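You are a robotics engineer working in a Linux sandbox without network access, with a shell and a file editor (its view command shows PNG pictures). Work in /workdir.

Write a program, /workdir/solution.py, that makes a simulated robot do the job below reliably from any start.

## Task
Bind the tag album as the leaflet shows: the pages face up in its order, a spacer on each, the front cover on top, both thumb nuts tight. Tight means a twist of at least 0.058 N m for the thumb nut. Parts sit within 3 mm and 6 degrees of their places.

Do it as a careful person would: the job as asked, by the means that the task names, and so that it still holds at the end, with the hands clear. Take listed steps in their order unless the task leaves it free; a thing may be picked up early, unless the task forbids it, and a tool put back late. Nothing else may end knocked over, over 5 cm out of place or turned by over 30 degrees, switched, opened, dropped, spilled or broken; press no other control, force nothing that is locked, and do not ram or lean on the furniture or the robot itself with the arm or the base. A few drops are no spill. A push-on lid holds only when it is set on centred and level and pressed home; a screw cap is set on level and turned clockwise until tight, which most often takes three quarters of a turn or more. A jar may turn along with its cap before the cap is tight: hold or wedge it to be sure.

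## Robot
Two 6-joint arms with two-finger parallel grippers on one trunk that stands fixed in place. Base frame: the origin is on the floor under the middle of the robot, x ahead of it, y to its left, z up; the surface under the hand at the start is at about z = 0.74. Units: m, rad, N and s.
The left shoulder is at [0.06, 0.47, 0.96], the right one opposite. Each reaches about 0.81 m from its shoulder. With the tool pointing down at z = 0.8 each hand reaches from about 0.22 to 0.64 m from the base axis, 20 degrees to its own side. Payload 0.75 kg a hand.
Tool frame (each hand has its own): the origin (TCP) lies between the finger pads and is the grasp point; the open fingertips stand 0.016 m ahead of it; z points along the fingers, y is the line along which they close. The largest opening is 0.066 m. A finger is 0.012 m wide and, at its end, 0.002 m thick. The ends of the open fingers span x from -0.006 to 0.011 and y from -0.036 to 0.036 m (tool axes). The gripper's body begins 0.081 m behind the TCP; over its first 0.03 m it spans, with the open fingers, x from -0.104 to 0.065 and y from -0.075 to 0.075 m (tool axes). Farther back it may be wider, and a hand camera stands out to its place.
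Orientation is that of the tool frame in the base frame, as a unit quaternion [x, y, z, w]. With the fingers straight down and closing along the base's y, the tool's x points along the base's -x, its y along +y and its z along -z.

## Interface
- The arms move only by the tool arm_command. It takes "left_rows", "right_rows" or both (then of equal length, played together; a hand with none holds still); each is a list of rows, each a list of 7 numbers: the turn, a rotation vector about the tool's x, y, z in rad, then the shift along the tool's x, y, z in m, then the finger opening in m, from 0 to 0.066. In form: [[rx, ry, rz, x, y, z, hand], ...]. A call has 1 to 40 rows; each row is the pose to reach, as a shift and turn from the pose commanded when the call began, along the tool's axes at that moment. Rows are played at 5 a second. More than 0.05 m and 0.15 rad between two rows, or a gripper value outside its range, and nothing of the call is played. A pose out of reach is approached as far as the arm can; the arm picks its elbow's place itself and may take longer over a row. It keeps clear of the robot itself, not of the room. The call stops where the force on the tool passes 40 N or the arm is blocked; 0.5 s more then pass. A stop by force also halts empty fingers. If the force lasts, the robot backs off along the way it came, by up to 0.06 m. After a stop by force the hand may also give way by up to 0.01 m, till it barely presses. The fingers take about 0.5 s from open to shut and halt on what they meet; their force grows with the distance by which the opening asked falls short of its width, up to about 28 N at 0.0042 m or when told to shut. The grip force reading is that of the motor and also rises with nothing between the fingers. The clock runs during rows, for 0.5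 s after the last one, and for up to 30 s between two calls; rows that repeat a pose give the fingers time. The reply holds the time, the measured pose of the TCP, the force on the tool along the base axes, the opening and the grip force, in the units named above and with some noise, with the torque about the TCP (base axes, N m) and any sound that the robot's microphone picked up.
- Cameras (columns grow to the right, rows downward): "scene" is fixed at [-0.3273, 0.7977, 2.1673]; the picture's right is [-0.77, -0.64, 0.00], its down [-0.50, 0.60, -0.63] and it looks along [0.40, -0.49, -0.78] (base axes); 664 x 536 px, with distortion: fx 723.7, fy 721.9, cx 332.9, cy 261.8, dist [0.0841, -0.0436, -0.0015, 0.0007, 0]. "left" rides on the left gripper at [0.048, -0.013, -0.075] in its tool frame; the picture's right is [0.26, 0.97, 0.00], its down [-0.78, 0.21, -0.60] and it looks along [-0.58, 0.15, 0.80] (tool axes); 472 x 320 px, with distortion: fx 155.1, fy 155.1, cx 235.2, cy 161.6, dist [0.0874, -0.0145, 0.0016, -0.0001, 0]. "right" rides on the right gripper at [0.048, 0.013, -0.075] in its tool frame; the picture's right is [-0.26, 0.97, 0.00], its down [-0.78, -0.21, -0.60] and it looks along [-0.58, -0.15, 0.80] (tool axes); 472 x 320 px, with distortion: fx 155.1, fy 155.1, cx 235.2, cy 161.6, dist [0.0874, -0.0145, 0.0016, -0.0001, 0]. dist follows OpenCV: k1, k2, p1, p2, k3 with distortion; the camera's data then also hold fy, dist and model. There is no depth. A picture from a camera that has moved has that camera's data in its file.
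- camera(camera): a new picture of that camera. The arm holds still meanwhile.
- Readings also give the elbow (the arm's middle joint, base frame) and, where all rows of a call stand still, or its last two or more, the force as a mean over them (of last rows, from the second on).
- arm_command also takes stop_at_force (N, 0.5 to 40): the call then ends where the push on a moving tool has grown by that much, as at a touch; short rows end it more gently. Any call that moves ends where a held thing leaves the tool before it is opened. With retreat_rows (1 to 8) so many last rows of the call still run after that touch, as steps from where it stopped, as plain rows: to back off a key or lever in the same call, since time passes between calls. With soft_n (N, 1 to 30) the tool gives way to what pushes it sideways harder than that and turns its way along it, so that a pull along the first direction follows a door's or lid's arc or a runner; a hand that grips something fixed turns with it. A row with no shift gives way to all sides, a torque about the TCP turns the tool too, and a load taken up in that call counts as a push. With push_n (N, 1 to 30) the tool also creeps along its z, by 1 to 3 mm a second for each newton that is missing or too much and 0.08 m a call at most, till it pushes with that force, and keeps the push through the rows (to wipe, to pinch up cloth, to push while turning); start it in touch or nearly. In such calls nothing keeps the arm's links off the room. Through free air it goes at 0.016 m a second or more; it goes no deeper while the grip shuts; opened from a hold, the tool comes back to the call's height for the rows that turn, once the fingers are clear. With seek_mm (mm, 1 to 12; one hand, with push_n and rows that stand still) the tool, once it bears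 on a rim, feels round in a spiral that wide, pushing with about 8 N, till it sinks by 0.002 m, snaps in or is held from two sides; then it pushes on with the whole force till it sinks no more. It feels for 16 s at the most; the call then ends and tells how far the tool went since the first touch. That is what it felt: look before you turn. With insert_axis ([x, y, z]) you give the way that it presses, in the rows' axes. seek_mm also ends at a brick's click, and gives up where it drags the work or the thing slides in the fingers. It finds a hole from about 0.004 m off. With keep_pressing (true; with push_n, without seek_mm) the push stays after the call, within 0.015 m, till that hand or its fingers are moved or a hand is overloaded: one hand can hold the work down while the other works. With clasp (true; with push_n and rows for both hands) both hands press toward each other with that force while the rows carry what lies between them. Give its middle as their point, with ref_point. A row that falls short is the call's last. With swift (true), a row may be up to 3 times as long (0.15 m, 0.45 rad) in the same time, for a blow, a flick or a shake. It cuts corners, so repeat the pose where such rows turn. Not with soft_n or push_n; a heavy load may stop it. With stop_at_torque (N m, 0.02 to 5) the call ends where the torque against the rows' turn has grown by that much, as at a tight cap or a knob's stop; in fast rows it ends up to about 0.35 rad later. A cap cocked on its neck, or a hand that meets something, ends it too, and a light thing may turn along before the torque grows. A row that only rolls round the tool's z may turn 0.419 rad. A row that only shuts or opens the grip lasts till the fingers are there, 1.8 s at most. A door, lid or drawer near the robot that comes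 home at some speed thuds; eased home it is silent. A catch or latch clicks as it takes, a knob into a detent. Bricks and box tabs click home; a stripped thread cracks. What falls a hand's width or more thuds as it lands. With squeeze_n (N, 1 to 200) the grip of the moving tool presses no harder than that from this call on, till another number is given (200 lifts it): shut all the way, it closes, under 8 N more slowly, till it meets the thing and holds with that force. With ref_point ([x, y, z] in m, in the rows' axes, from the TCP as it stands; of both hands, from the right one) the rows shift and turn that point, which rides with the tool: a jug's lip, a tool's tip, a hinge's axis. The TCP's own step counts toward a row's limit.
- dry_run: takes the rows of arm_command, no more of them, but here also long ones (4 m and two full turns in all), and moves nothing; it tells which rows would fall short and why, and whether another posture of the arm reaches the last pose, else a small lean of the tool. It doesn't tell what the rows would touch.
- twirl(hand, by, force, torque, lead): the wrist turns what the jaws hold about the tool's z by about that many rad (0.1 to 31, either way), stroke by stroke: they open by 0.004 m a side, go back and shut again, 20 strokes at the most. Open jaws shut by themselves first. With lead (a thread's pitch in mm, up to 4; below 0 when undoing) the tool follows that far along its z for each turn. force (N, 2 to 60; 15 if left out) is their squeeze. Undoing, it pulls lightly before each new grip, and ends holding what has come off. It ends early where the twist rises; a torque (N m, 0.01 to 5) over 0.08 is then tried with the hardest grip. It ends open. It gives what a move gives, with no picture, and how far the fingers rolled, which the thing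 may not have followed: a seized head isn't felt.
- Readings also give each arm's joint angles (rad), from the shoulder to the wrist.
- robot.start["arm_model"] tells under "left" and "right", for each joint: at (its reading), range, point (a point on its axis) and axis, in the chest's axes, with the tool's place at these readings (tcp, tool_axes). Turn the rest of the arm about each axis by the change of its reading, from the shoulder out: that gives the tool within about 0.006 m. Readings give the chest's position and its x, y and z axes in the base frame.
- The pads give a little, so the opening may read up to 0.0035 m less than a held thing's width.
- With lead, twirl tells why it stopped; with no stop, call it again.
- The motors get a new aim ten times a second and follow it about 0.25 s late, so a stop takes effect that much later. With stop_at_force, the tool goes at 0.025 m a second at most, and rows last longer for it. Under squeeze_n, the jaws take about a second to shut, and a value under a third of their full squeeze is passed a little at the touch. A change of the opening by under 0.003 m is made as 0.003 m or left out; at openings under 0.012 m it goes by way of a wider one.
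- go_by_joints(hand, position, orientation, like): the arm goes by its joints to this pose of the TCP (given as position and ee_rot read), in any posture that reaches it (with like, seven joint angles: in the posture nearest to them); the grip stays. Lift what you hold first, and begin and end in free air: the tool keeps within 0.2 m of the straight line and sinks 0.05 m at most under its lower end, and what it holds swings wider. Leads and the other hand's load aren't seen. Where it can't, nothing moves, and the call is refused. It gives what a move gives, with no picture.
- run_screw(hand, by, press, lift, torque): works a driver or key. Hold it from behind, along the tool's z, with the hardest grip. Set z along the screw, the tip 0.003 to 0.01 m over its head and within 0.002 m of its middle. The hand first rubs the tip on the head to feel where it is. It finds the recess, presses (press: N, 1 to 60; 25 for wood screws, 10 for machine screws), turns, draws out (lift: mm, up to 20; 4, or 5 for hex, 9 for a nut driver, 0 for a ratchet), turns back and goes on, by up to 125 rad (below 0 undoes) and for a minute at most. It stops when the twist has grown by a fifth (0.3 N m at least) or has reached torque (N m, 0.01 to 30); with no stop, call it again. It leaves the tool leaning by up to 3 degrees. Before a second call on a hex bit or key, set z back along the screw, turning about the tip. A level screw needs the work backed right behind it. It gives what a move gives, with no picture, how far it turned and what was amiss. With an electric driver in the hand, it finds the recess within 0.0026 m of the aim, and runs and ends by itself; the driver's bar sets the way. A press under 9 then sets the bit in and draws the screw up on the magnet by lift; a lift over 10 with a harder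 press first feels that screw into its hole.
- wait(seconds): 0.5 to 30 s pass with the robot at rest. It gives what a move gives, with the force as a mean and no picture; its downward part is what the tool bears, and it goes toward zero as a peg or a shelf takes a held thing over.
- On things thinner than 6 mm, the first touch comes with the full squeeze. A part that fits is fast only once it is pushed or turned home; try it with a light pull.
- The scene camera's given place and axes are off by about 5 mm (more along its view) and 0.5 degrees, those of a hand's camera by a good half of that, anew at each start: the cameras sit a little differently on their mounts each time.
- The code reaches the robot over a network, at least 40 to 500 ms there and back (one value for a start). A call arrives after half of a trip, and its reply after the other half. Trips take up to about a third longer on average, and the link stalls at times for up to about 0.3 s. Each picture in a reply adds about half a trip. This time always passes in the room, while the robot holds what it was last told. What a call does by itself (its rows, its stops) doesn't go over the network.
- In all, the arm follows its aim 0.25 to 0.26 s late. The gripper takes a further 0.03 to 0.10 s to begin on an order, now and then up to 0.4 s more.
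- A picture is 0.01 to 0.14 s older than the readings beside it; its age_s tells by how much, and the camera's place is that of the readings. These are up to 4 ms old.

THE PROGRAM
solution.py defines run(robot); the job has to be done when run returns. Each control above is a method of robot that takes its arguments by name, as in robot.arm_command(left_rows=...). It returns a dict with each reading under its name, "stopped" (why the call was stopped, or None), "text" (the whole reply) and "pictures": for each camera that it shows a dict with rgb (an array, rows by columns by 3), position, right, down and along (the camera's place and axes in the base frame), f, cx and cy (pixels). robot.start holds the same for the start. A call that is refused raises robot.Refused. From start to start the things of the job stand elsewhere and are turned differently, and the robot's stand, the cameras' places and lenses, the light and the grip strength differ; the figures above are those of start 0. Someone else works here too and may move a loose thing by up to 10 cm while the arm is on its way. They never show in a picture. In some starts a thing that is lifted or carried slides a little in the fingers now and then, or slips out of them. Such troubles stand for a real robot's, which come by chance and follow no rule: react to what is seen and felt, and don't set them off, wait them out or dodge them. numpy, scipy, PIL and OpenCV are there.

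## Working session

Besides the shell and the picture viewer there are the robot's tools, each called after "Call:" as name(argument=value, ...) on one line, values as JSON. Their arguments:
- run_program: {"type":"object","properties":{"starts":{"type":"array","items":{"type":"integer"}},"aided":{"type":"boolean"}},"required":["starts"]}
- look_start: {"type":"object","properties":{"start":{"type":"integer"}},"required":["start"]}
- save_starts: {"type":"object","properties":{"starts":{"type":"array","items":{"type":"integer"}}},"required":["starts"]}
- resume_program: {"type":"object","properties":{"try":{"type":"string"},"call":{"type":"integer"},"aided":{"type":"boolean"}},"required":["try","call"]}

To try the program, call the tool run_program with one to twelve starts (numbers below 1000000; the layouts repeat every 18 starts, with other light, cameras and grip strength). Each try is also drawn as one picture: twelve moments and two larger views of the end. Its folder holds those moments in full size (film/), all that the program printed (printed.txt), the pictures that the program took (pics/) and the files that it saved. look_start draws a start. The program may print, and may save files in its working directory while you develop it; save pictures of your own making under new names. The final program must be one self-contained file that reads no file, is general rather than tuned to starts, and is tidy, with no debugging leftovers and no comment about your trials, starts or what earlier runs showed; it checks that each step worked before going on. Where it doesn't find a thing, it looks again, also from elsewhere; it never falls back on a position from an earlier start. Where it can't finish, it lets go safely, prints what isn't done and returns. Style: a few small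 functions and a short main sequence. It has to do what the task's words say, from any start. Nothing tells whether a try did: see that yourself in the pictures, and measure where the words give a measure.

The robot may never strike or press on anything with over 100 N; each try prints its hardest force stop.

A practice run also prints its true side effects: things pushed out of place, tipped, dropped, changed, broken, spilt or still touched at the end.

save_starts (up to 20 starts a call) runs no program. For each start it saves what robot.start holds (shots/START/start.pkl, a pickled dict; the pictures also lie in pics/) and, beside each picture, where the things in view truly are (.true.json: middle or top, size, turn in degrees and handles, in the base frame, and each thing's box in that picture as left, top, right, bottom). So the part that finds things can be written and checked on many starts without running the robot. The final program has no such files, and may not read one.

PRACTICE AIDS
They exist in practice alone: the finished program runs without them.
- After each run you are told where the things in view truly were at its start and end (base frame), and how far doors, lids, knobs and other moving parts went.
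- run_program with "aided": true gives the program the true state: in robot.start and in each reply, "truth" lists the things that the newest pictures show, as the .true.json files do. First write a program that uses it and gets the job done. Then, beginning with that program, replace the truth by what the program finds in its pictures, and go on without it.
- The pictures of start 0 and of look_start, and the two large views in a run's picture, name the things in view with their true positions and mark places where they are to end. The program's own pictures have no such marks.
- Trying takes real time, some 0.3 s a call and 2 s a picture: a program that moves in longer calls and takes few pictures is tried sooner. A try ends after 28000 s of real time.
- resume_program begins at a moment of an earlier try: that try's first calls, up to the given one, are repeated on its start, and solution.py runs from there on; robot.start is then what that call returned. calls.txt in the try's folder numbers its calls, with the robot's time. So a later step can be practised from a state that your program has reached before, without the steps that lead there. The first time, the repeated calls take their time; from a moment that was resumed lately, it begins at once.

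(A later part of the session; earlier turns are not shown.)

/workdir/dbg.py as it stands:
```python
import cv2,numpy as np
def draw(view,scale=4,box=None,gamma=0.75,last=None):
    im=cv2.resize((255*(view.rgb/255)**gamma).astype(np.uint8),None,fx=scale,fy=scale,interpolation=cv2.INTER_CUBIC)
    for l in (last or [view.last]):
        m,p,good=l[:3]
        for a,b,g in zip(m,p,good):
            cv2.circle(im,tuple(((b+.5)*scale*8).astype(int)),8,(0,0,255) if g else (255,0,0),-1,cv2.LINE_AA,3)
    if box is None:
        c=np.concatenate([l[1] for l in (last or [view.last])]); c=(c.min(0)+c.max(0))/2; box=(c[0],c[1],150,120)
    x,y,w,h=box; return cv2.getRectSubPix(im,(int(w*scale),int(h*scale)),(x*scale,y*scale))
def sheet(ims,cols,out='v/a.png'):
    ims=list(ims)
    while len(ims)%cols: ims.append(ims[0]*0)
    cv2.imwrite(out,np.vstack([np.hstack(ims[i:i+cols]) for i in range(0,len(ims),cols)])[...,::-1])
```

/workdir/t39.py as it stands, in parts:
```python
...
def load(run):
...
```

View /workdir/runs/053_start117/film.png

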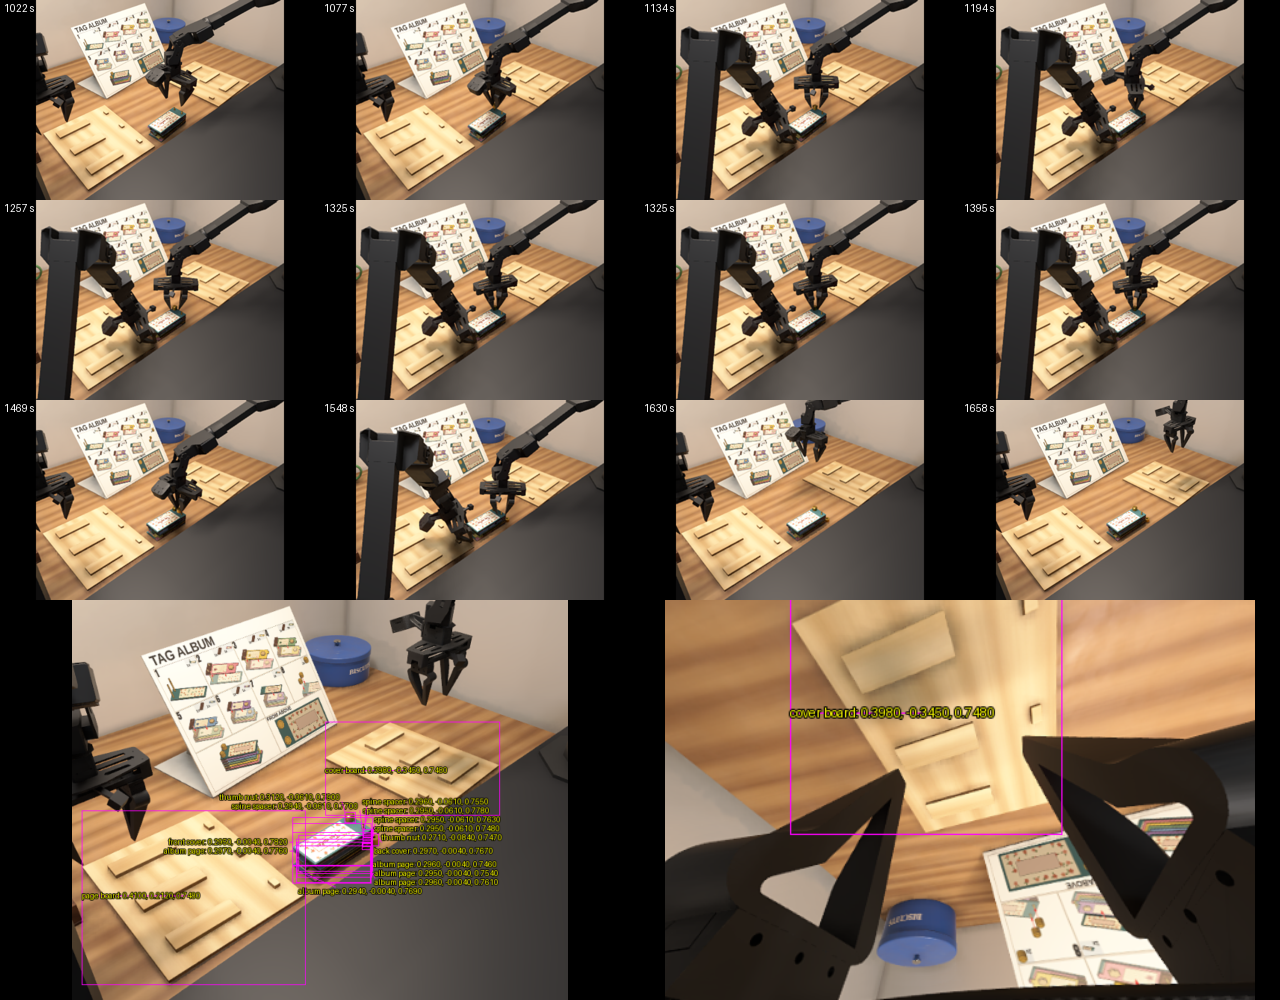

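```bash
cd /workdir; cat fv.py; grep -n "" runs/053_start117/trace.txt | awk -F: '/tighten/{c++} c>=1' | cut -c1-160 | head -50
```

```text
"""fv.py run first last [tagfilter]: draws logged fits"""
import sys,pickle,cv2,numpy as np
from dbg import sheet
F=pickle.load(open(f'runs/{sys.argv[1]}/fits.pkl','rb'))
lo,hi=int(sys.argv[2]),int(sys.argv[3]); tags=sys.argv[4].split(',') if len(sys.argv)>4 and sys.argv[4] else None
w=int(sys.argv[5]) if len(sys.argv)>5 else 150; sc=480/w; ims=[]
for tag,rgb,last,n in F:
    if not lo<=n<=hi or tags and not any(t in tag for t in tags): continue
    im=cv2.resize((255*(np.asarray(rgb)/255)**0.75).astype(np.uint8),None,fx=sc,fy=sc,interpolation=cv2.INTER_CUBIC); c=(236,120)
    if last is not None:
        for b,g in zip(last[1],last[2]): cv2.circle(im,tuple(((b+.5)*sc*8).astype(int)),8,(0,0,255) if g else (255,0,0),-1,cv2.LINE_AA,3)
        c=(last[1].min(0)+last[1].max(0))/2
    im=cv2.getRectSubPix(im,(480,400),(c[0]*sc,c[1]*sc)); cv2.putText(im,f'{n} {tag}',(4,18),0,0.6,(0,255,0),2); ims.append(im)
print(len(ims)); ims=ims[:int(sys.argv[6]) if len(sys.argv)>6 else 8]; sheet(ims,4 if len(ims)>6 else min(3,len(ims)))
96:tighten -0.02 38.45
97:SNAP 12 log 271 clock 1437.8
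98:plan thumb nut right 0.02 [0.0, 0.0, 0.0] False
99:  see thumb nut [1.0, 0.91] 1.0 [0.2, -0.09, -0.07, -0.02, -0.11, -0.68]
100:  see thumb nut [1.0, 0.87] 0.97 [0.01, -0.18, 0.15, -0.08, 0.32, -1.58]
101:  see thumb nut [1.0, 0.79] 0.88 [-0.71, 0.1, 0.62, -0.33, 0.37, -1.46]
102:   glide [-0.1, 0.5, 12.3, -5.9]
103:   glide [-0.0, 0.3, 9.1, -5.8]
104:   glide [-0.3, -0.9, 6.3, 2.3]
105:   glide [-0.7, -0.9, 3.1, -7.6]
106:   glide [-1.47, 0.43, -0.04, 0.53]
107:  see thumb nut [1.0, 0.76] 0.86 [0.41, -0.11, 0.14, 0.39, -0.17, -2.36]
108:take thumb nut right [1.8, 0.5, 0.2, -4.9, 6.4, -2.9]
109:width 17.1
110:in hand thumb nut 0.94 [-0.09, 0.51, -0.48, -0.14, 0.41, 0.43]
111:in hand thumb nut 0.88 [0.64, 0.85, -3.0, -1.08, -1.73, 0.76]
112:  see top [0.5, 0.68] 0.79 [2.4, 0.6, 0.1, 1.4, 5.4, -76.2]
113:  see posts [0.5, 0.68] 0.75 [-0.3, 0.0, -0.1, -0.3, -0.4, 7.8]
114:album moved True [1.7, 0.6, -0.0, 0.0, 0.0, -62.5]
115:   glide [-0.5, 1.4, 11.8, 7.1]
116:   glide [-1.0, -0.1, 8.4, -2.7]
117:   glide [-0.8, -0.6, 5.1, -2.7]
118:   glide [-0.7, -0.8, 2.3, -3.9]
119:   glide [1.0, -0.4, 1.9, 7.4]
120:   glide [1.96, 0.44, -1.89, -0.86]
121:   glide [1.46, -0.39, -2.49, -2.33]
122:   glide [0.5, -0.4, -4.2, -2.3]
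123:in hand thumb nut 0.94 [2.6, -0.1, -7.7, -1.1, 1.4, 1.3]
124:depth 3.0 [1.4, 1.5, -8.9, -1.8] [2.0, -1.0, -4.7, -0.0, 3.1, 0.6]
125:   glide [1.4, 1.5, -8.9, -1.8]
126:in hand thumb nut 0.94 [2.3, -0.0, -6.9, -1.2, 3.7, 1.4]
127:depth 6.5 [1.3, 1.2, -8.1, -1.7] [-0.31, 0.13, 0.79, -0.07, 2.35, 0.12]
128:  see top [0.95, 0.77] 0.72 [0.9, 0.6, -0.4, -0.2, 21.7, -13.6]
129:  see top [0.85, 0.57] 0.91 [0.7, 0.2, 0.7, 1.8, 3.6, -1.0]
130:   glide [-2.0, 0.2, 14.8, 0.9]
131:   glide [-2.0, 1.1, 10.4, 0.5]
132:   glide [-3.5, 1.5, 5.7, -7.7]
133:   glide [1.0, -0.0, 4.4, 1.4]
134:   glide [0.54, -0.45, 2.55, -1.1]
135:   glide [1.4, -0.8, 1.8, 3.3]
136:   glide [1.87, -1.95, 2.12, 3.0]
137:   glide [2.8, -1.8, 1.7, 11.1]
138:   glide [1.7, -0.9, 1.2, 9.4]
139:   glide [1.4, -1.0, 1.1, 7.9]
140:fence [0.51, -1.05, 1.38, 0.9]
141:  see top [0.55, 0.82] 0.97 [0.1, -0.2, -0.6, -0.5, 8.2, -5.9]
142:  see top [0.5, 0.58] 0.96 [-0.2, -0.1, 0.1, -5.0, 9.1, -3.8]
143:   glide [-0.6, 0.4, 22.4, -4.1]
144:   glide [0.6, 0.6, 18.1, 7.0]
145:   glide [0.0, -0.6, 16.0, 2.5]
```

```bash
cd /workdir; cat src/g_grasp.py src/e_world.py
```

```text
# ---------------------------------------------------------------- taking and setting down

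ASIDE = 0.018
AROUND = np.arange(12) * np.pi / 6


def hold_at(x, z, yaw=0.0, lean=0.0, y=0.0, pad=0.003):
    """A tool pose in a part's frame, with the middle of the fingertips at (x, y, z)."""
    return flat(x, y, z, yaw) @ pose(turn=(0, lean, 0)) @ DOWN @ pose((-pad, 0, -0.0157 - 0.005 * abs(np.sin(lean))))


def grasps(world, thing, final):
    """Tool poses in the thing's frame with the widths they close on, best first. Final ones serve to thread it."""
    shape = thing.shape
    for lean in sorted(np.arange(-4, 5) * 0.15, key=lambda lean: abs(lean - 0.35 * (final and shape is SPACER))):
        if shape is BACK:
            low = max(0.027, world.stack[-1].height + 0.003)
            yield from ((hold_at(0, low, yaw, lean), 0.039) for yaw in (np.pi, 0) if len(world.bare) == 2)
            yield from ((hold_at(0, low, yaw, lean, y), 0.005) for yaw in AROUND for y in world.bare)
            yield from ((hold_at(0, low, yaw, lean), 0.052) for yaw in (np.pi, 0) if not world.bare)
        elif shape is NUT and not (final and lean):
            yield from ((hold_at(0, -0.0105, yaw, lean), 0.018) for yaw in AROUND)
        elif shape is SPACER:
            yield from ((hold_at(0, -0.0062, yaw, lean), 0.058) for yaw in (0, np.pi) if -0.2 - 0.3 * (not final) < lean < 0.5)
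            yield from ((hold_at(0, -0.0062, yaw, lean), 0.018) for yaw in (np.pi / 2, -np.pi / 2) if not final)
        elif shape is not NUT:
            yield hold_at(0.025, -0.0035 - shape.thick, 0, lean), 0.058
            yield from [] if final else [(hold_at(0.055, -0.0035 - shape.thick, np.pi, lean), 0.058)]


def aside(tool, distance=ASIDE):
    """Shifts a tool pose far enough for its camera to see what lay under the held thing."""
    return pose(-distance * np.r_[tool[:2, 0], 0] / norm(tool[:2, 0])) @ tool


def reaches(arm, tool, heights=(0, 0.06)):
    return all(arm.plan(up(height) @ tool, 0.2) is not None for height in heights)


def obstacles(world, thing):
    """The corners of all things but this one, the album taken as high as its posts."""
    bodies = [carry(other.pose, other.shape.body) for other in world.loose() if other is not thing]
    if thing is not world.album and world.album.pose is not None:
        bodies.append(carry(world.album.pose, BOOK))
    return bodies


def apart(points, bodies, gap):
    """Whether points stay that far from all bodies in plan, or that far above them."""
    return all((np.maximum((np.c_[points[:, :2], np.ones(len(points))] @ ConvexHull(body[:, :2]).equations.T).max(1),
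                           points[:, 2] - body[:, 2].max()) > gap).all() for body in bodies)


def room_for(tool, width, bodies):
    return apart(carry(tool, np.concatenate([PALM, *fingers(min(OPEN, width + 0.02))])), bodies, 0.003)


def holds(world, thing, start, final):
    """The hands, grasps and widths with which a thing can be taken up from a pose."""
    arms, bodies = sorted(world.arms, key=lambda arm: norm(arm.points[1] - start[:3, 3])), obstacles(world, thing)
    for grasp, width in grasps(world, thing, final):
        for arm in [world.worker] if final and thing.shape is NUT else arms:
            if reaches(arm, start @ grasp) and room_for(start @ grasp, width, bodies):
                yield arm, grasp, width


def way(world, thing, options, goal, final):
    """The first of these holds that brings a thing to a goal, with the turn by which it may end otherwise."""
    for arm, grasp, width in options:
        turns = [0, np.pi][:1 + (thing.shape is SPACER)]
        for turn in AROUND[:1 if final else None] - heading(grasp @ DOWN) if thing.shape is NUT else turns:
            end = goal @ flat(yaw=turn) @ grasp
            if reaches(arm, end) and (reaches(arm, aside(end)) if final else room_for(end, width, obstacles(world, thing))):
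                return arm, grasp, width, flat(yaw=turn)
    return None


def route(world, thing, goal, final):
    """A way to the goal, or else a way to a free spot on the table from which there is one, and that spot."""
    direct = way(world, thing, holds(world, thing, thing.pose, final), goal, final)
    if direct:
        return *direct, None
    options = list(holds(world, thing, thing.pose, False))
    yaws = [0] if thing.shape is NUT else AROUND + heading(thing.pose) % AROUND[1] - np.pi
    for spot in islice(spots(world, thing, yaws, (0.42, 0.1 * np.sign(thing.pose[1, 3]), 0)), 500 * bool(options)):
        first = way(world, thing, options, spot, False)
        if first and way(world, thing, holds(world, thing, spot, final), goal, final):
            return *first, spot
    raise Trouble(f"the {thing.name} lies out of reach")


def spots(world, thing, yaws, near):
    """Free places for a thing on the table between the boards, the nearest first."""
    bodies, corners = world.boards + obstacles(world, thing), thing.shape.body
    outline = np.linspace(corners, np.roll(corners, len(corners) // 2, 0), 5).reshape(-1, 3)
    grid = product(np.arange(0.22, 0.56, 0.01), np.arange(-0.2, 0.2, 0.01), yaws)
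    for x, y, yaw in sorted(grid, key=lambda place: norm(np.subtract(place, near) * (1, 1, 0.05))):
        spot = flat(x, y, TABLE + thing.shape.thick, yaw)
        own = carry(spot, outline)
        if own[:, 0].min() > world.edge and apart(own * (1, 1, 0), bodies, 0.036):
            yield spot


def look(world, arm, thing):
    view = world.view(arm)
    if thing is world.album:
        return world.see_album(arm, view)
    found = world.see(arm, view, thing); dbg(thing.name, world, view)
    if found:
        see_others(world, arm, view, thing)
    return found


def in_hand(arm, view, thing):
    """Measures anew how a held thing lies in the fingers, and tells whether it is there."""
    held, round_ = arm.held(), thing.shape is NUT
    slipped = lambda d: pose(TIPS) @ nudge(d) @ pose(-TIPS) @ held
    link = slope(lambda d: twist(inv(held) @ slipped(d)), 6)[1]
    doubt = link @ np.diag([0.0008, 0.001, 0.003, 0.02, 0.02 if round_ else 0.1, 0.02]) ** 2 @ link.T
    slips = [(0, 0), (0.004, 0), (-0.004, 0)] + [(0, pitch) for pitch in (0.15, -0.15, 0.3, -0.3) if not round_]
    guesses = (inv(arm.mount()) @ slipped(np.array([0, 0, z, 0, pitch, 0])) for z, pitch in slips)
    starts = (T @ shift for T in guesses for shift in (flat(), match([(view, T)], thing.shape, thing.colour, 0.012, 0.06)[0]))
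    found, support = view.best_fit(chain([arm.gripped], starts), thing.shape, thing.colour, doubt)
    note('in hand', thing.name, support, None if found is None else twist(inv(arm.gripped) @ found) * 1e3); dbg('held', None, view)
    if support > 0.55:
        arm.load = found
        view.screen(carry(found, thing.shape.body))
    return support > 0.55


def close_in(world, arm, thing, grasp, heights=(0.06, 0.03, 0.013), within=0.002):
    """Brings the open fingers to a grasp in steps, looking at each. Tells whether the thing is between them."""
    for height in heights:
        for _ in range(4):
            if arm.eased(up(height) @ thing.where() @ grasp) is None:
                return False
            arm.move(up(height) @ thing.where() @ grasp)
            if not look(world, arm, thing):
                return False
            if norm(arm.miss(thing.where(), inv(grasp))[:2]) < 0.002 + 0.1 * height:
                break
    arm.glide(thing.where(), inv(grasp), -0.6 * MM, within)
    return look(world, arm, thing) and norm(arm.miss(thing.where(), inv(grasp))[:3]) < 0.005


def take(world, arm, thing, grasp, width):
    """Grips a thing and lifts it. Tells whether it is in the hand."""
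    make_way(world, arm)
    arm.grip = min(OPEN, width + 0.02)
    if not close_in(world, arm, thing, grasp):
        return False
    note('take', thing.name, arm.side, twist(inv(thing.pose @ grasp) @ arm.hand()) * 1e3)
    arm.fingers_to(0.0, 12 if thing.shape in (PAGE, FRONT) else 25)
    arm.load = arm.gripped = arm.before() @ thing.pose
    arm.taken = thing, thing.pose
    note('width', arm.width * 1e3)
    if abs(arm.width - width) < 0.005:
        arm.move(up(0.055) @ arm.hand(), pace=0.01)
        if arm.holding() and in_hand(arm, world.view(arm), thing):
            world.place(thing, None)
            return True
        if arm.holding():
            arm.move(thing.pose @ grasp, pace=0.01)
    let_go(arm, width + 0.02)
    return False


def let_go(arm, opening=OPEN):
    arm.fingers_to(min(opening, OPEN))
    arm.load = None
    arm.move(up(0.06) @ arm.hand(), pace=0.01)


def set_down(world, arm, thing, spot):
    """Sets a held thing down. If it has left the hand on the way, it is to be sought anew."""
    rise(arm, 0.815)
    if arm.holding():
        arm.move(up(max(0.02, 0.81 - spot[2, 3])) @ spot @ inv(arm.held()))
    if arm.holding():
        in_hand(arm, world.view(arm), thing)
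        arm.move(up(0.012) @ spot @ inv(arm.held()))
        arm.glide(spot, arm.held(), 0)
    note('set down', thing.name, arm.holding())
    world.place(thing, spot if arm.holding() else None)
    let_go(arm, arm.width + 0.02)


def fetch(world, thing, goal, final):
    """Gets a thing into a hand that reaches the goal with it, if need be by way of a free spot on the table."""
    for _ in range(8):
        if thing.pose is None:
            find(world, thing)
        arm, grasp, width, turn, spot = route(world, thing, goal, final)
        note('plan', thing.name, arm.side, width, twist(grasp @ DOWN)[3:], spot is not None and twist(spot))
        if not take(world, arm, thing, grasp, width):
            find(world, thing)
        elif spot is None:
            return arm, turn
        else:
            set_down(world, arm, thing, spot @ turn)
    raise Trouble(f"the {thing.name} cannot be picked up")


# ---------------------------------------------------------------- what is known of the room

LYING = [0.03, 0.03, 0.0003, 0.002, 0.002, 0.2]
STRAYED = [0.03, 0.03, 0.006, 0.05, 0.05, 0.2]
PLAY = np.diag([0.0006, 0.0006, 0.0006, 0.01, 0.02, 0.025]) ** 2


class Thing:
    """A part. Once on the posts, it lies at a known height over its base, the back cover, and hides the leaf below."""

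    def __init__(self, name, shape, colour):
        self.name, self.shape, self.colour = name, shape, colour
        self.pose, self.slot, self.base, self.below, self.height = None, None, self, None, 0.0

    def where(self):
        return None if self.base.pose is None else self.base.pose @ up(self.height)


class World:
    """A Kalman filter over both arms' errors and the poses of the things."""

    def __init__(self, robot, things):
        self.robot, self.things, size = robot, things, len(ERRORS)
        self.arms = [Arm(robot, side, np.zeros(size)) for side in ("left", "right")]
        self.helper, self.worker = self.arms
        self.album, self.stack, self.bare = things[0], things[:1], [-0.017, 0.017]
        self.boards, self.edge, self.leaflet = [], 0.2, 0.7
        for i, arm in enumerate(self.arms):
            arm.slot, arm.seen_from = np.arange(size) + i * size, arm.q
        for i, thing in enumerate(things):
            thing.slot = np.arange(6) + 2 * size + 6 * i
        self.forget()

    def forget(self):
        self.spread = np.diag(np.r_[ERRORS, ERRORS, np.zeros(6 * len(self.things))] ** 2)
        for thing in self.things:
            thing.pose = None

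    def place(self, thing, T, doubt=LYING):
        thing.pose = T
        self.spread[thing.slot] = self.spread[:, thing.slot] = 0
        if T is not None:
            self.loosen(thing, doubt)

    def loosen(self, thing, doubt):
        """Adds doubt in a thing's own axes. It is kept in the room's, where a turn of the whole scene stays unseen."""
        link = slope(lambda d: twist(thing.pose @ nudge(d) @ inv(thing.pose)), 6)[1] * doubt
        self.spread[np.ix_(thing.slot, thing.slot)] += link @ link.T

    def correct(self, change):
        for arm in self.arms:
            arm.errors += change[arm.slot]
        for thing in self.things:
            if thing.pose is not None:
                thing.pose = nudge(change[thing.slot]) @ thing.pose

    def loose(self):
        return [thing for thing in self.things if thing.pose is not None and thing is not self.album]

    def top_leaf(self):
        return [layer for layer in self.stack if layer.shape is not SPACER][-1]

    def view(self, arm, shot=None):
        view = View(shot or self.robot.camera(camera=arm.side)["pictures"][arm.side])
        keep, local = np.exp(-0.03 - norm(arm.q - arm.seen_from) / 0.8), arm.slot[LOCAL]
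        arm.errors[LOCAL] *= keep
        self.spread[local] *= keep
        self.spread[:, local] *= keep
        self.spread[local, local] += (1 - keep ** 2) * ERRORS[LOCAL] ** 2
        arm.seen_from = arm.q
        for finger in fingers(arm.width):
            view.screen(carry(inv(arm.mount()), np.r_[finger[:4], finger[:4] + 2.2 * (finger[4:] - finger[:4])]))
        return view

    def absorb(self, view, slots, predict, start, pieces, colour, needed, play=1e-10 * np.eye(6), **options):
        """Fits outlines near their predicted pose and, given enough support, learns from the fit."""
        def linear():
            T = predict(np.zeros(len(slots)))
            H = slope(lambda d: twist(inv(T) @ predict(d)), len(slots))[1]
            return T, H, H @ self.spread[np.ix_(slots, slots)] @ H.T + play

        prior, _, spread = linear()
        found = view.fit(start, pieces, colour, prior, spread, **options)
        self.last = (found, prior, spread)
        if found is None or found[3] < needed:
            return False
        T, known, pull, _ = found
        done = np.zeros(len(self.spread))
        for _ in range(3):
            guess, H, spread = linear()
            link, damp = self.spread[:, slots] @ H.T, inv(np.eye(6) + known @ spread)
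            change = link @ damp @ (pull + known @ (twist(inv(guess) @ T) + H @ done[slots]))
            self.correct(change - done)
            done = change
        self.spread -= link @ damp @ known @ link.T
        self.spread = (self.spread + self.spread.T) / 2
        return True

    def see_fingers(self, arm, shots):
        """The open fingers' silhouette, which all pictures share, tells how the camera sits."""
        rgb = np.median([shot["rgb"] for shot in shots], 0)
        grey = rgb.mean(-1, keepdims=True)
        view = View(dict(shots[0], rgb=rgb * (grey > 0.6 * np.median(grey[:80]))))
        return self.absorb(view, arm.slot, lambda d: inv(arm.mount(arm.errors + d)), inv(arm.mount()),
                           [(finger, 1) for finger in fingers(arm.width)], "black", 0.4, reaches=(16, 12, 8, 4, 2, 2))

    def seen(self, arm, thing):
        """The thing's pose before the arm's camera, as a function of changes in the arm's errors and its pose."""
        def predict(d):
            return arm.before(arm.errors + d[:-6]) @ nudge(d[-6:]) @ thing.where()
        return np.r_[arm.slot, thing.base.slot], predict

    def see(self, arm, view, thing, reach=0.012, swing=0.12, steady=False):
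        """Looks for a thing close to where it is thought to be. Unless steady, it may have been shifted."""
        T, shape = arm.before() @ thing.where(), thing.shape
        share = in_sight(view, T, shape)
        self.last = None; self.score = (share, 0)
        if share < (0.55 if steady else 0.09):
            return False
        found, score, support = view.locate(T, thing, reach, swing, not steady)
        self.score = (share, score)
        if support < 0.55:
            return False
        if not steady:
            shift = 0.5 * MM + norm((inv(T) @ found)[:2, 3])
            self.loosen(thing.base, [shift, shift, 0, 0, 0, 0.01 + abs(heading(inv(T) @ found))])
        options = {} if thing.base is thing else {"play": PLAY}
        return self.absorb(view, *self.seen(arm, thing), found, shape.pieces, thing.colour, 0.55, **options)

    def see_album(self, arm, view, reach=0.012):
        """The top layer tells roughly where the posts are, their own outlines tell it exactly."""
        top = self.stack[-1]
        ok = self.see(arm, view, top, reach); dbg('top', self, view)
        if not ok:
            return False
        if self.bare:
            self.absorb(view, *self.seen(arm, self.album), arm.before() @ self.album.pose,
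                        [post(y, top.height) for y in self.bare], "brass", 0.4, reaches=(3, 2, 2)); dbg('posts', self, view)
        return True

    def search(self, sights, thing, levels, middle=(0.45, 0), reach=(0.22, 0.5), slack=0.015, doubt=LYING):
        """Looks for a thing in a whole area, in pictures given with the room as it lies before their cameras."""
        shape, colour = thing.shape, "loose nut" if thing.shape is NUT else thing.colour
        taken = [carry(other.where(), other.shape.body) for other in self.things
                 if other.base is not thing.base and other.where() is not None
                 and (other.colour == thing.colour or {other.colour, thing.colour} == {"nut", "yellow"})]
        taken.append(block(0, 400, 800) + (self.leaflet, 0, 0))
        self.place(thing.base, None)
        for _ in range(4):
            finds = []
            for start in (flat(*middle, level + shape.thick) @ pose(-shape.middle) for level in levels):
                shift, score = match([(view, before @ start) for view, before in sights], shape, colour, reach, np.pi,
                                     [carry(inv(start), body) for body in taken])
                finds.append((score, start @ shift))
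            score, T = max(finds, key=lambda find: find[0])
            self.score = score
            if score < 0.35:
                break
            if any(in_sight(view, before @ T, shape) > 0.45 and score + view.locate(before @ T, thing, slack, 0.2)[2] > 1.25
                   for view, before in sights):
                self.place(thing.base, T @ up(-thing.height), doubt)
                return True
            taken.append(carry(T, shape.body))
        return False
```

```bash
cd /workdir; python3 fv.py 053_start117 107 130 "" 110 8; python3 - <<'E'
import pickle,numpy as np
L=pickle.load(open('runs/053_start117/log.pkl','rb'))
for i in range(271,325):
    n,k,r=L[i]
    T=[(t['centre'],t['tilt']) for t in r.get('truth') or [] if 'nut' in t['name'] and t['centre'][0]<0.3] if n=='camera' else ''
    if 'right_rows' in k or n=='camera': print(i,n[:3],r.get('clock'),r.get('right_position'),r.get('right_width'),r.get('right_wrist_force'),T, r.get('stopped'), r.get('sound'))
E
```

```text
9
272 arm 1442.2 [0.4673, -0.2512, 0.8248] 0.0384 [-8.1, -3.4, 1.8]  None None
273 cam None None None None [] None None
274 arm 1445.0 [0.4718, -0.2526, 0.7973] 0.0384 [1.3, 1.0, 2.0]  None None
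275 cam None None None None [] None None
276 arm 1447.7 [0.47, -0.2521, 0.7806] 0.0384 [1.4, 0.3, 2.5]  None None
277 cam None None None None [] None None
278 arm 1449.9 [0.4701, -0.2523, 0.7774] 0.0384 [0.6, 1.0, 2.9]  None None
279 arm 1451.5 [0.4698, -0.2535, 0.7746] 0.0384 [-0.4, -0.1, 2.4]  None None
280 arm 1453.2 [0.4695, -0.2535, 0.7714] 0.0384 [-0.6, -0.4, 3.0]  None None
281 arm 1454.8 [0.4687, -0.2522, 0.7683] 0.0384 [-1.4, -0.6, 2.7]  None None
282 cam None None None None [] None None
283 arm 1457.0 [0.4684, -0.2521, 0.768] 0.0171 [-2.7, -1.6, 1.9]  None None
284 arm 1460.0 [0.4684, -0.2516, 0.8257] 0.0171 [-0.5, 0.4, -5.5]  None None
285 cam None None None None [] None None
286 arm 1466.9 [0.2784, -0.0488, 0.8335] 0.0171 [-3.3, -7.4, 1.3]  None None
287 arm 1468.9 [0.2782, -0.0487, 0.8204] 0.0171 [-1.1, 0.2, 2.2]  None None
288 cam None None None None [([0.278, -0.048, 0.808], 0)] None None
289 arm 1472.1 [0.2774, -0.0615, 0.828] 0.0171 [4.1, 8.4, -2.8]  None None
290 arm 1474.4 [0.2769, -0.063, 0.8247] 0.0171 [-0.5, -0.8, 2.2]  None None
291 arm 1476.0 [0.2771, -0.0635, 0.8214] 0.0171 [-0.7, -1.4, 1.9]  None None
292 arm 1477.6 [0.2772, -0.0637, 0.8186] 0.0171 [-1.9, -2.5, 2.2]  None None
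293 arm 1479.3 [0.2789, -0.0633, 0.8182] 0.0171 [-1.4, -2.4, 2.2]  None None
294 arm 1480.9 [0.2799, -0.0625, 0.8144] 0.0171 [-1.8, -3.4, 1.5]  None None
295 arm 1482.5 [0.2794, -0.0633, 0.8138] 0.0171 [1.9, 0.3, 1.2]  None None
296 arm 1484.2 [0.2784, -0.0633, 0.8121] 0.0171 [-0.8, -3.2, 3.7]  None None
297 cam None None None None [([0.278, -0.062, 0.8], 1)] None None
298 cam None None None None [([0.278, -0.062, 0.8], 1)] None None
299 arm 1486.9 [0.2776, -0.0632, 0.8112] 0.0272 [-0.6, -1.3, 2.0]  None None
300 arm 1490.2 [0.2767, -0.0632, 0.8708] 0.0272 [0.2, -0.8, -4.6]  None None
301 arm 1491.8 [0.2767, -0.0626, 0.8715] 0.0272 [1.1, 2.0, -4.5]  None None
302 cam None None None None [([0.271, -0.084, 0.747], 180)] None None
303 arm 1497.9 [0.3554, -0.3406, 0.9307] 0.0272 [5.8, 3.1, -2.1]  None None
305 cam None None None None [([0.271, -0.084, 0.747], 180)] None None
318 arm 1529.2 [0.2782, -0.0658, 0.8597] 0.0272 [-4.3, -8.5, 0.7]  None None
319 cam None None None None [([0.271, -0.084, 0.747], 180)] None None
320 arm 1532.3 [0.2778, -0.0618, 0.8247] 0.0272 [0.8, 1.1, 3.4]  None None
321 cam None None None None [([0.271, -0.084, 0.747], 180)] None None
322 arm 1534.6 [0.2788, -0.0623, 0.8204] 0.0272 [-1.0, -1.0, 1.9]  None None
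323 arm 1536.2 [0.2784, -0.0631, 0.8184] 0.0272 [-2.0, -3.2, 2.2]  None None
324 arm 1537.9 [0.278, -0.0639, 0.8157] 0.0272 [-2.3, -3.8, 2.1]  None None
```

View /workdir/v/a.png

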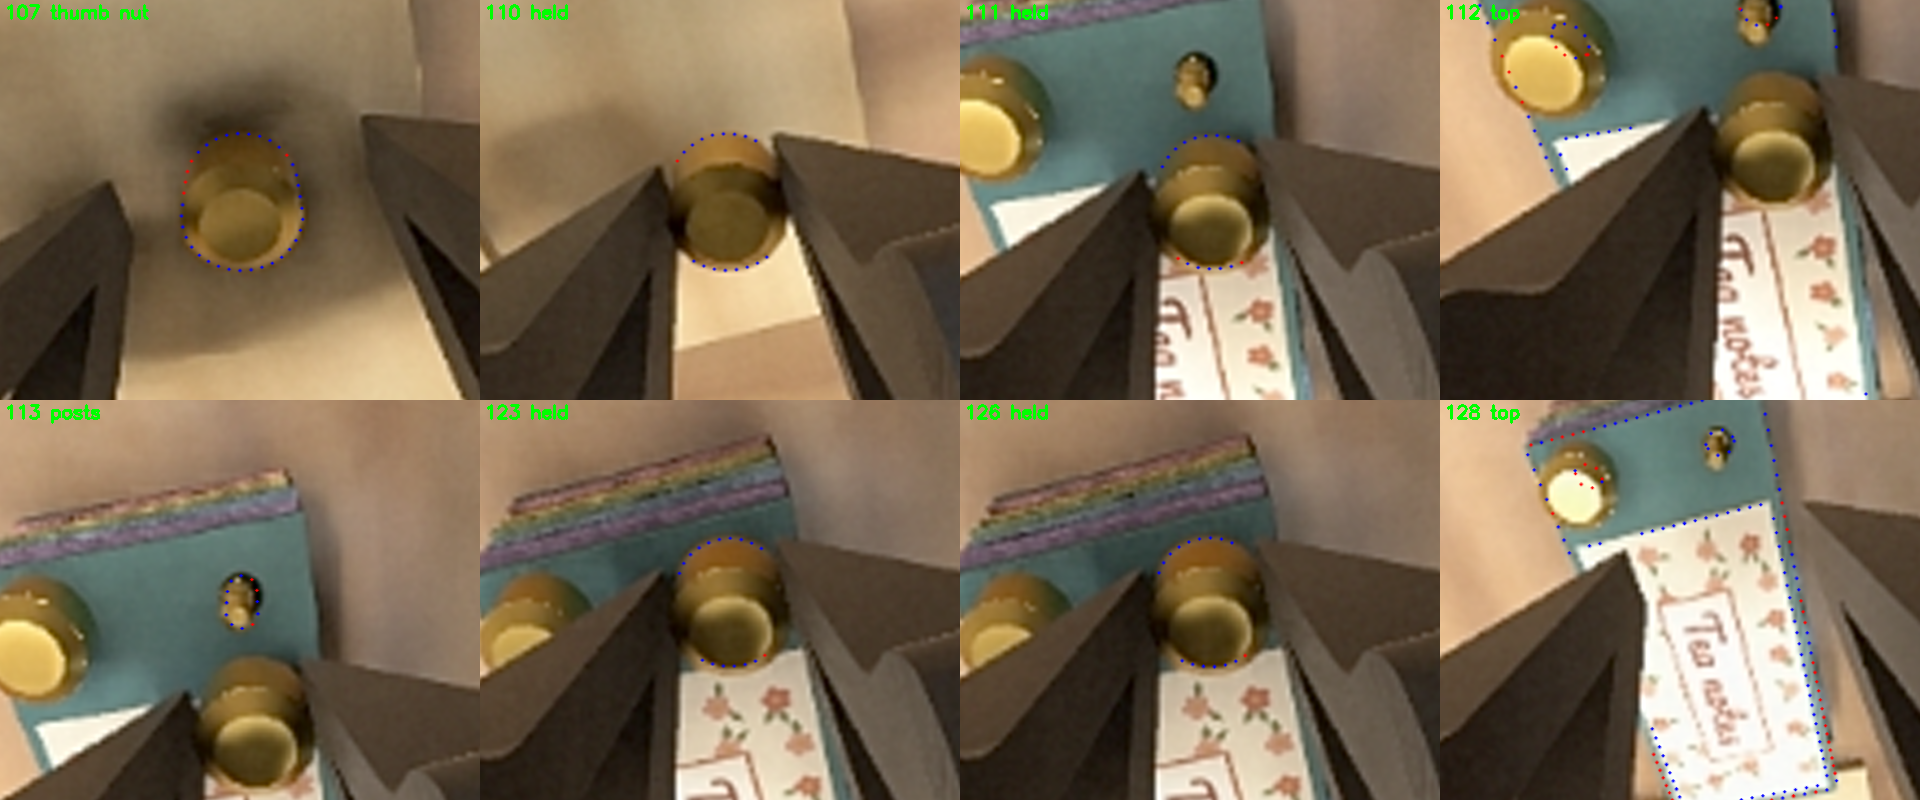

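```bash
cd /workdir; cat src/b_parts.py src/c_view.py
```

```text
# ---------------------------------------------------------------- the parts

class Shape:
    """A part's frame lies on its top face between the holes, with x towards the free end."""

    def __init__(self, body, label=None, holes=True):
        self.body, self.label = body, label
        self.middle = np.r_[body.mean(0)[:2], 0]
        self.radius = norm(body[:, :2] - self.middle[:2], axis=1).max()
        self.thick = -body[:, 2].min()
        gaps = [lathe(y, (3.5, 0), (3.5, -self.thick / MM)) for y in (-17, 17) if holes] + ([] if label is None else [label])
        self.pieces = [(body, 1)] + [(gap, -1) for gap in gaps]


PAGE = Shape(block(-10, 116, 29, 2.25), block(14, 76, 23.1))
FRONT = Shape(block(-10, 125, 29, 3), block(17, 122, 26.1))
BACK = Shape(block(-10, 125, 29, 3), block(19.2, 121.1, 24.9), holes=False)
SPACER = Shape(block(-9, 9, 29, 5))
NUT = Shape(lathe(0, (6.5, 0), (9, -3), (9, -13.5)), holes=False)
POST = 0.051
BOOK = block(-13, 128, 32, 62) + (0, 0, 0.059)
FINGER = np.array([(8.8, 0, 15.7), (8.8, 1.5, 15.7), (-1.15, 0, 15.7), (-1.15, 1.5, 15.7),
                   (14.9, 0, -14), (14.9, 13.7, -14), (-11.15, 2.6, -14), (-11.15, 13.7, -14)]) * MM
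TIPS = np.array([3, 0, 15.7]) * MM
PALM = np.array(list(product(np.linspace(-104, 65, 9), np.linspace(-75, 75, 7), [-75]))) * MM

# log(red / green), log(blue / green), log brightness over the surroundings
COLOURS = {"pink": (0.33, 0.03, 0.15), "yellow": (0.15, -0.68, 0.03), "green": (-0.16, -0.24, -0.03),
           "blue": (-0.16, 0.15, 0.04), "purple": (0.20, 0.26, 0.05), "teal": (-0.33, -0.04, -0.2),
           "brown": (0.29, -0.18, -0.46), "brass": (0.30, -0.88, -0.45), "white": (0.04, -0.10, 0.3),
           "board": (0.15, -0.28, 0.15), "table": (0.26, -0.38, -0.05), "black": (0.1, -0.1, -1.6)}


def post(y, height):
    """What shows of a post above a stack of that height, in the back cover's frame."""
    return lathe(y / MM, (1.7, POST / MM), (2.5, POST / MM - 0.8), (2.5, max(height / MM, 30))), 1


# ---------------------------------------------------------------- pictures

ROUGH = np.diag([0.005, 0.005, 0.003, 0.02, 0.02, 0.06]) ** 2
REACHES = (4, 3, 2, 2), (9, 6, 4, 2, 2)  # how many pixels off an edge is sought, round by round


def fingers(opening):
    return [(FINGER + (0, opening / 2, 0)) * (1, side, 1) for side in (-1, 1)]


class View:
    """One picture of a hand's camera. Poses given to it are in the camera's frame."""

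    def __init__(self, shot):
        self.shot, self.screens = shot, []
        rgb = np.asarray(shot["rgb"], np.float32)
        self.light = (rgb / 255) ** 2.2
        light = np.log(cv2.GaussianBlur(rgb, (0, 0), 0.6) + 8)
        bright = light.mean(-1)
        lit = (bright > 4.0).astype(np.float32)
        around = cv2.blur(bright * lit + 0.005, (91, 91)) / cv2.blur(lit + 0.001, (91, 91))
        look = np.stack([light[..., 0] - light[..., 1], light[..., 2] - light[..., 1], bright - around], -1)
        scale = np.float32((0.09, 0.1, 0.3))
        odds = np.float32(list(COLOURS.values())) / scale
        odds = np.moveaxis(look / scale @ odds.T - (odds ** 2).sum(1) / 2, -1, 0)
        odds = np.exp(odds - odds.max(0))
        self.maps = dict(zip(COLOURS, odds / odds.sum(0)))
        self.maps["nut"] = self.maps["yellow"] = self.maps["yellow"] + self.maps["brass"]
        self.maps["loose nut"] = self.maps["nut"] + self.maps["teal"]  # one on a cover, real or drawn, does not stand out

    def pixels(self, points):
        depth = np.maximum(points[..., 2], 1e-3)
        x, y = points[..., 0] / depth, points[..., 1] / depth
        k1, k2, p1, p2, k3 = self.shot["dist"]
        r = np.minimum(x * x + y * y, 4.0)
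        grow = 1 + r * (k1 + r * (k2 + r * k3))
        return np.stack([self.shot["f"] * (x * grow + 2 * p1 * x * y + p2 * (r + 2 * x * x)) + self.shot["cx"],
                         self.shot["fy"] * (y * grow + p1 * (r + 2 * y * y) + 2 * p2 * x * y) + self.shot["cy"]], -1)

    def screen(self, corners):
        """Notes a convex body that hides what lies behind it."""
        if corners[:, 2].min() > 0:
            self.screens.append(ConvexHull(corners[:, :2] / corners[:, 2:]).equations)

    def shows(self, points, margin=3):
        rays = points / np.maximum(points[..., 2:], 1e-3)
        at = self.pixels(points)
        free = ((at > margin) & (at < np.array(self.light.shape[1::-1]) - margin)).all(-1)
        for sides in self.screens:
            free &= (rays @ sides.T).max(-1) > margin / self.shot["f"]
        return free

    def sample(self, image, at):
        if image.ndim == 3:
            return np.stack([self.sample(image[..., c], at) for c in range(3)], -1)
        return map_coordinates(image, (at[..., 1], at[..., 0]), order=1, mode="nearest")

    def outline(self, T, piece, sense):
        """Points on the outline of a convex piece, their pixels, and the normals that lead off the part."""
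        corners = carry(T, piece)
        rays = corners[:, :2] / np.maximum(corners[:, 2:], 1e-3)
        ring = cv2.convexHull(rays.astype(np.float32), returnPoints=False)[:, 0]
        ring = np.r_[ring, ring[0]]
        length = np.r_[0, np.cumsum(norm(np.diff(rays[ring], axis=0), axis=1))] * self.shot["f"]
        marks = np.linspace(0, length[-1], int(np.clip(length[-1] / 2.5, 8, 160)), endpoint=False)
        points = np.stack([np.interp(marks + np.c_[[-1.5, 0, 1.5]], length, piece[ring, i], period=length[-1])
                           for i in range(3)], -1)
        before, at, after = self.pixels(carry(T, points))
        along = after - before
        smooth = norm(along, axis=1) > 0.92 * (norm(at - before, axis=1) + norm(after - at, axis=1))
        normals = sense * along[:, ::-1] * (1, -1) / (norm(along, axis=1)[:, None] + 1e-9)
        points = points[1]
        if sense < 0:  # what shows through a hole is bounded by the rims opposite to its outer outline
            points[:, 2] = piece[:, 2].min() - points[:, 2]
        keep = smooth & self.shows(carry(T, points))
        return points[keep], self.pixels(carry(T, points[keep])), normals[keep]

    def edges(self, at, normals, colour, reach):
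        """How far along each normal the part's colour ends, and whether there is a clear edge."""
        steps = np.arange(-reach - 2, reach + 2.1, 0.5)
        line = at[:, None] + normals[:, None] * steps[:, None]
        aside = normals[:, None, ::-1] * (0.7, -0.7)
        light = (self.sample(self.light, line + aside) + self.sample(self.light, line - aside)) / 2
        light = light ** 0.45 if colour == "nut" else light  # its flanks are dark and its top glares
        like = self.sample(self.maps[colour], line)
        jump = norm(light[:, 5:-1] - light[:, 1:-5], axis=-1)
        inner = jump[:, 1:-1]
        contrast = inner / np.sqrt((light[:, 6:-2] + light[:, 2:-6]).mean(-1) + 1e-3)
        worth = np.sqrt(contrast) * (0.3 + np.maximum(like[:, :-8] - like[:, 8:], -0.25))
        worth *= (inner >= jump[:, :-2]) * (inner >= jump[:, 2:]) * np.exp(-0.5 * (steps[4:-4] / reach) ** 2)
        rows, best = np.arange(len(at)), worth.argmax(1)
        a, b, c = (jump[rows, best + k] for k in range(3))
        offset = steps[4:-4][best] + 0.25 * (c - a) / np.maximum(2 * b - a - c, 1e-6)
        return offset, (worth[rows, best] > 0) & (contrast[rows, best] > 0.055)

    def fit(self, T, pieces, colour, prior, spread, reaches=REACHES[0]):
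        """Lays outlines on the picture's edges. Gives the pose, what the edges alone tell, and their support."""
        for reach in reaches:
            points, at, normals = (np.concatenate(p) for p in zip(*(self.outline(T, *piece) for piece in pieces)))
            if len(points) < 8:
                return None
            offset, clear = self.edges(at, normals, colour, reach)
            J = slope(lambda d: (self.pixels(carry(T @ nudge(d), points)) * normals).sum(1), 6)[1]
            step, firm = np.zeros(6), inv(spread)
            for scale in (reach, reach / 2, reach / 4, reach / 4):
                weight = clear / (1 + ((offset - J @ step) / scale) ** 2) / 0.7 ** 2
                known, pull = J.T @ (J * weight[:, None]), J.T @ (weight * offset)
                step = np.linalg.solve(known + firm, pull + firm @ twist(inv(T) @ prior))
            T = T @ nudge(step)
        good = clear & (np.abs(offset - J @ step) < 0.9)
        self.last = (at + normals * offset[:, None], at + normals * (J @ step)[:, None], good, normals, points, T, pieces, colour, list(self.screens), {k: v for k, v in self.shot.items() if k != 'rgb'})
        return T, known, pull - known @ step, good.mean()

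    def locate(self, T, thing, reach, swing, thorough=False):
        """A thing's pose close to a guess, and how well its colour and its edges bear that out."""
        shift, score = match([(self, T)], thing.shape, thing.colour, reach, swing)
        rival = match([(self, T @ shift)], thing.shape, thing.below.colour, 0.002, 0)[1] if thing.below else 0
        if score < max(2 * rival, 0.08 * in_sight(self, T, thing.shape)):
            return None, score, 0.0
        shifts = [shift, flat()] + [flat(x, y) for x, y in product((-0.005, 0, 0.005), repeat=2) if (x or y) and thorough]
        found, support = self.best_fit([T @ shift for shift in shifts], thing.shape, thing.colour, ROUGH)
        return found, score, support

    def best_fit(self, starts, shape, colour, spread):
        """The best supported fit from several starting poses, the likeliest first, and its support."""
        best = (None, 0.0)
        for T, reaches in ((T, reaches) for T in starts for reaches in REACHES[:1 if shape is NUT else 2]):
            found = self.fit(T, shape.pieces, colour, T, spread, reaches)
            if found and found[3] > 1.08 * best[1]:
                best = (found[0], found[3])
            if best[1] > 0.85:
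                break
        return best


def in_sight(view, T, shape):
    """The share of a shape that a picture shows from close enough."""
    points = carry(T, shape.middle + (shape.body - shape.middle) * np.linspace(0.2, 1, 5)[:, None, None])
    return view.shows(points).mean() if points[..., 2].min() > 0.01 and points[..., 2].mean() < 0.33 else 0.0


def match(sights, shape, colour, reach, swing, taken=()):
    """The shift (within reach along x and y) and turn (within swing) that best lay a shape on its colour.

    Each sight is a picture with the same unshifted pose as it lies before that camera. Taken are bodies,
    in that pose's frame, that account for the colour where they lie.
    """
    cell = max(np.max(reach) / 250, shape.radius / 50, 0.7 * MM)
    size, span = int((shape.radius + 5 * MM) / cell), (np.ones(2) * reach / cell).astype(int)
    x, y = np.meshgrid(*(np.arange(-size - n, size + n + 1) * cell for n in span))
    plane, total, weights = np.stack([x, y, 0 * x], -1), 0, 1e-6
    for view, T in sights:
        points = carry(T, plane + shape.middle - (0, 0, shape.thick / 2))
        like = view.maps[colour] - (0 if shape.label is None else 0.5 * view.maps["white"])
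        weight = view.shows(points, 1) / norm(points, axis=-1) ** 4
        total, weights = total + weight * view.sample(like, view.pixels(points)), weights + weight
    like, window = (total / weights).astype(np.float32), plane[span[1]:-span[1], span[0]:-span[0]]
    for body in taken:
        corners = cv2.convexHull(((body - shape.middle)[:, :2] / cell + span + size).round().astype(np.int32))
        cv2.fillConvexPoly(like, corners, 0)
        cv2.polylines(like, [corners], True, 0, int(0.008 / cell))
    steps = 0 if shape is NUT else int(swing * shape.radius / (2 * cell))
    best = (-np.inf,)
    for yaw in np.arange(-steps, steps + 1) * swing / max(steps, 1):
        scores = cv2.matchTemplate(like, stencil(shape, carry(flat(yaw=-yaw), window)), cv2.TM_CCORR)
        _, score, _, place = cv2.minMaxLoc(scores)
        best = max(best, (score, *(place - span) * cell, yaw))
    score, dx, dy, yaw = best
    return pose(shape.middle) @ flat(dx, dy, 0, yaw) @ pose(-shape.middle), score


def stencil(shape, points):
    """Weights that favour a shape's face and count against its label and its surroundings."""
    def beyond(box):
        return (np.abs(points + shape.middle - box.mean(0)) - np.ptp(box, axis=0) / 2)[..., :2].max(-1)

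    out = norm(points, axis=-1) - shape.radius if shape is NUT else beyond(shape.body)
    against = [(out > MM) & (out < 5 * MM)] + ([] if shape.label is None else [beyond(shape.label) < 0])
    face = (out < 0) & (shape.label is None or beyond(shape.label) > 3.2 * MM)
    return (face / face.sum() - sum(a / a.sum() for a in against) / len(against)).astype(np.float32)
```

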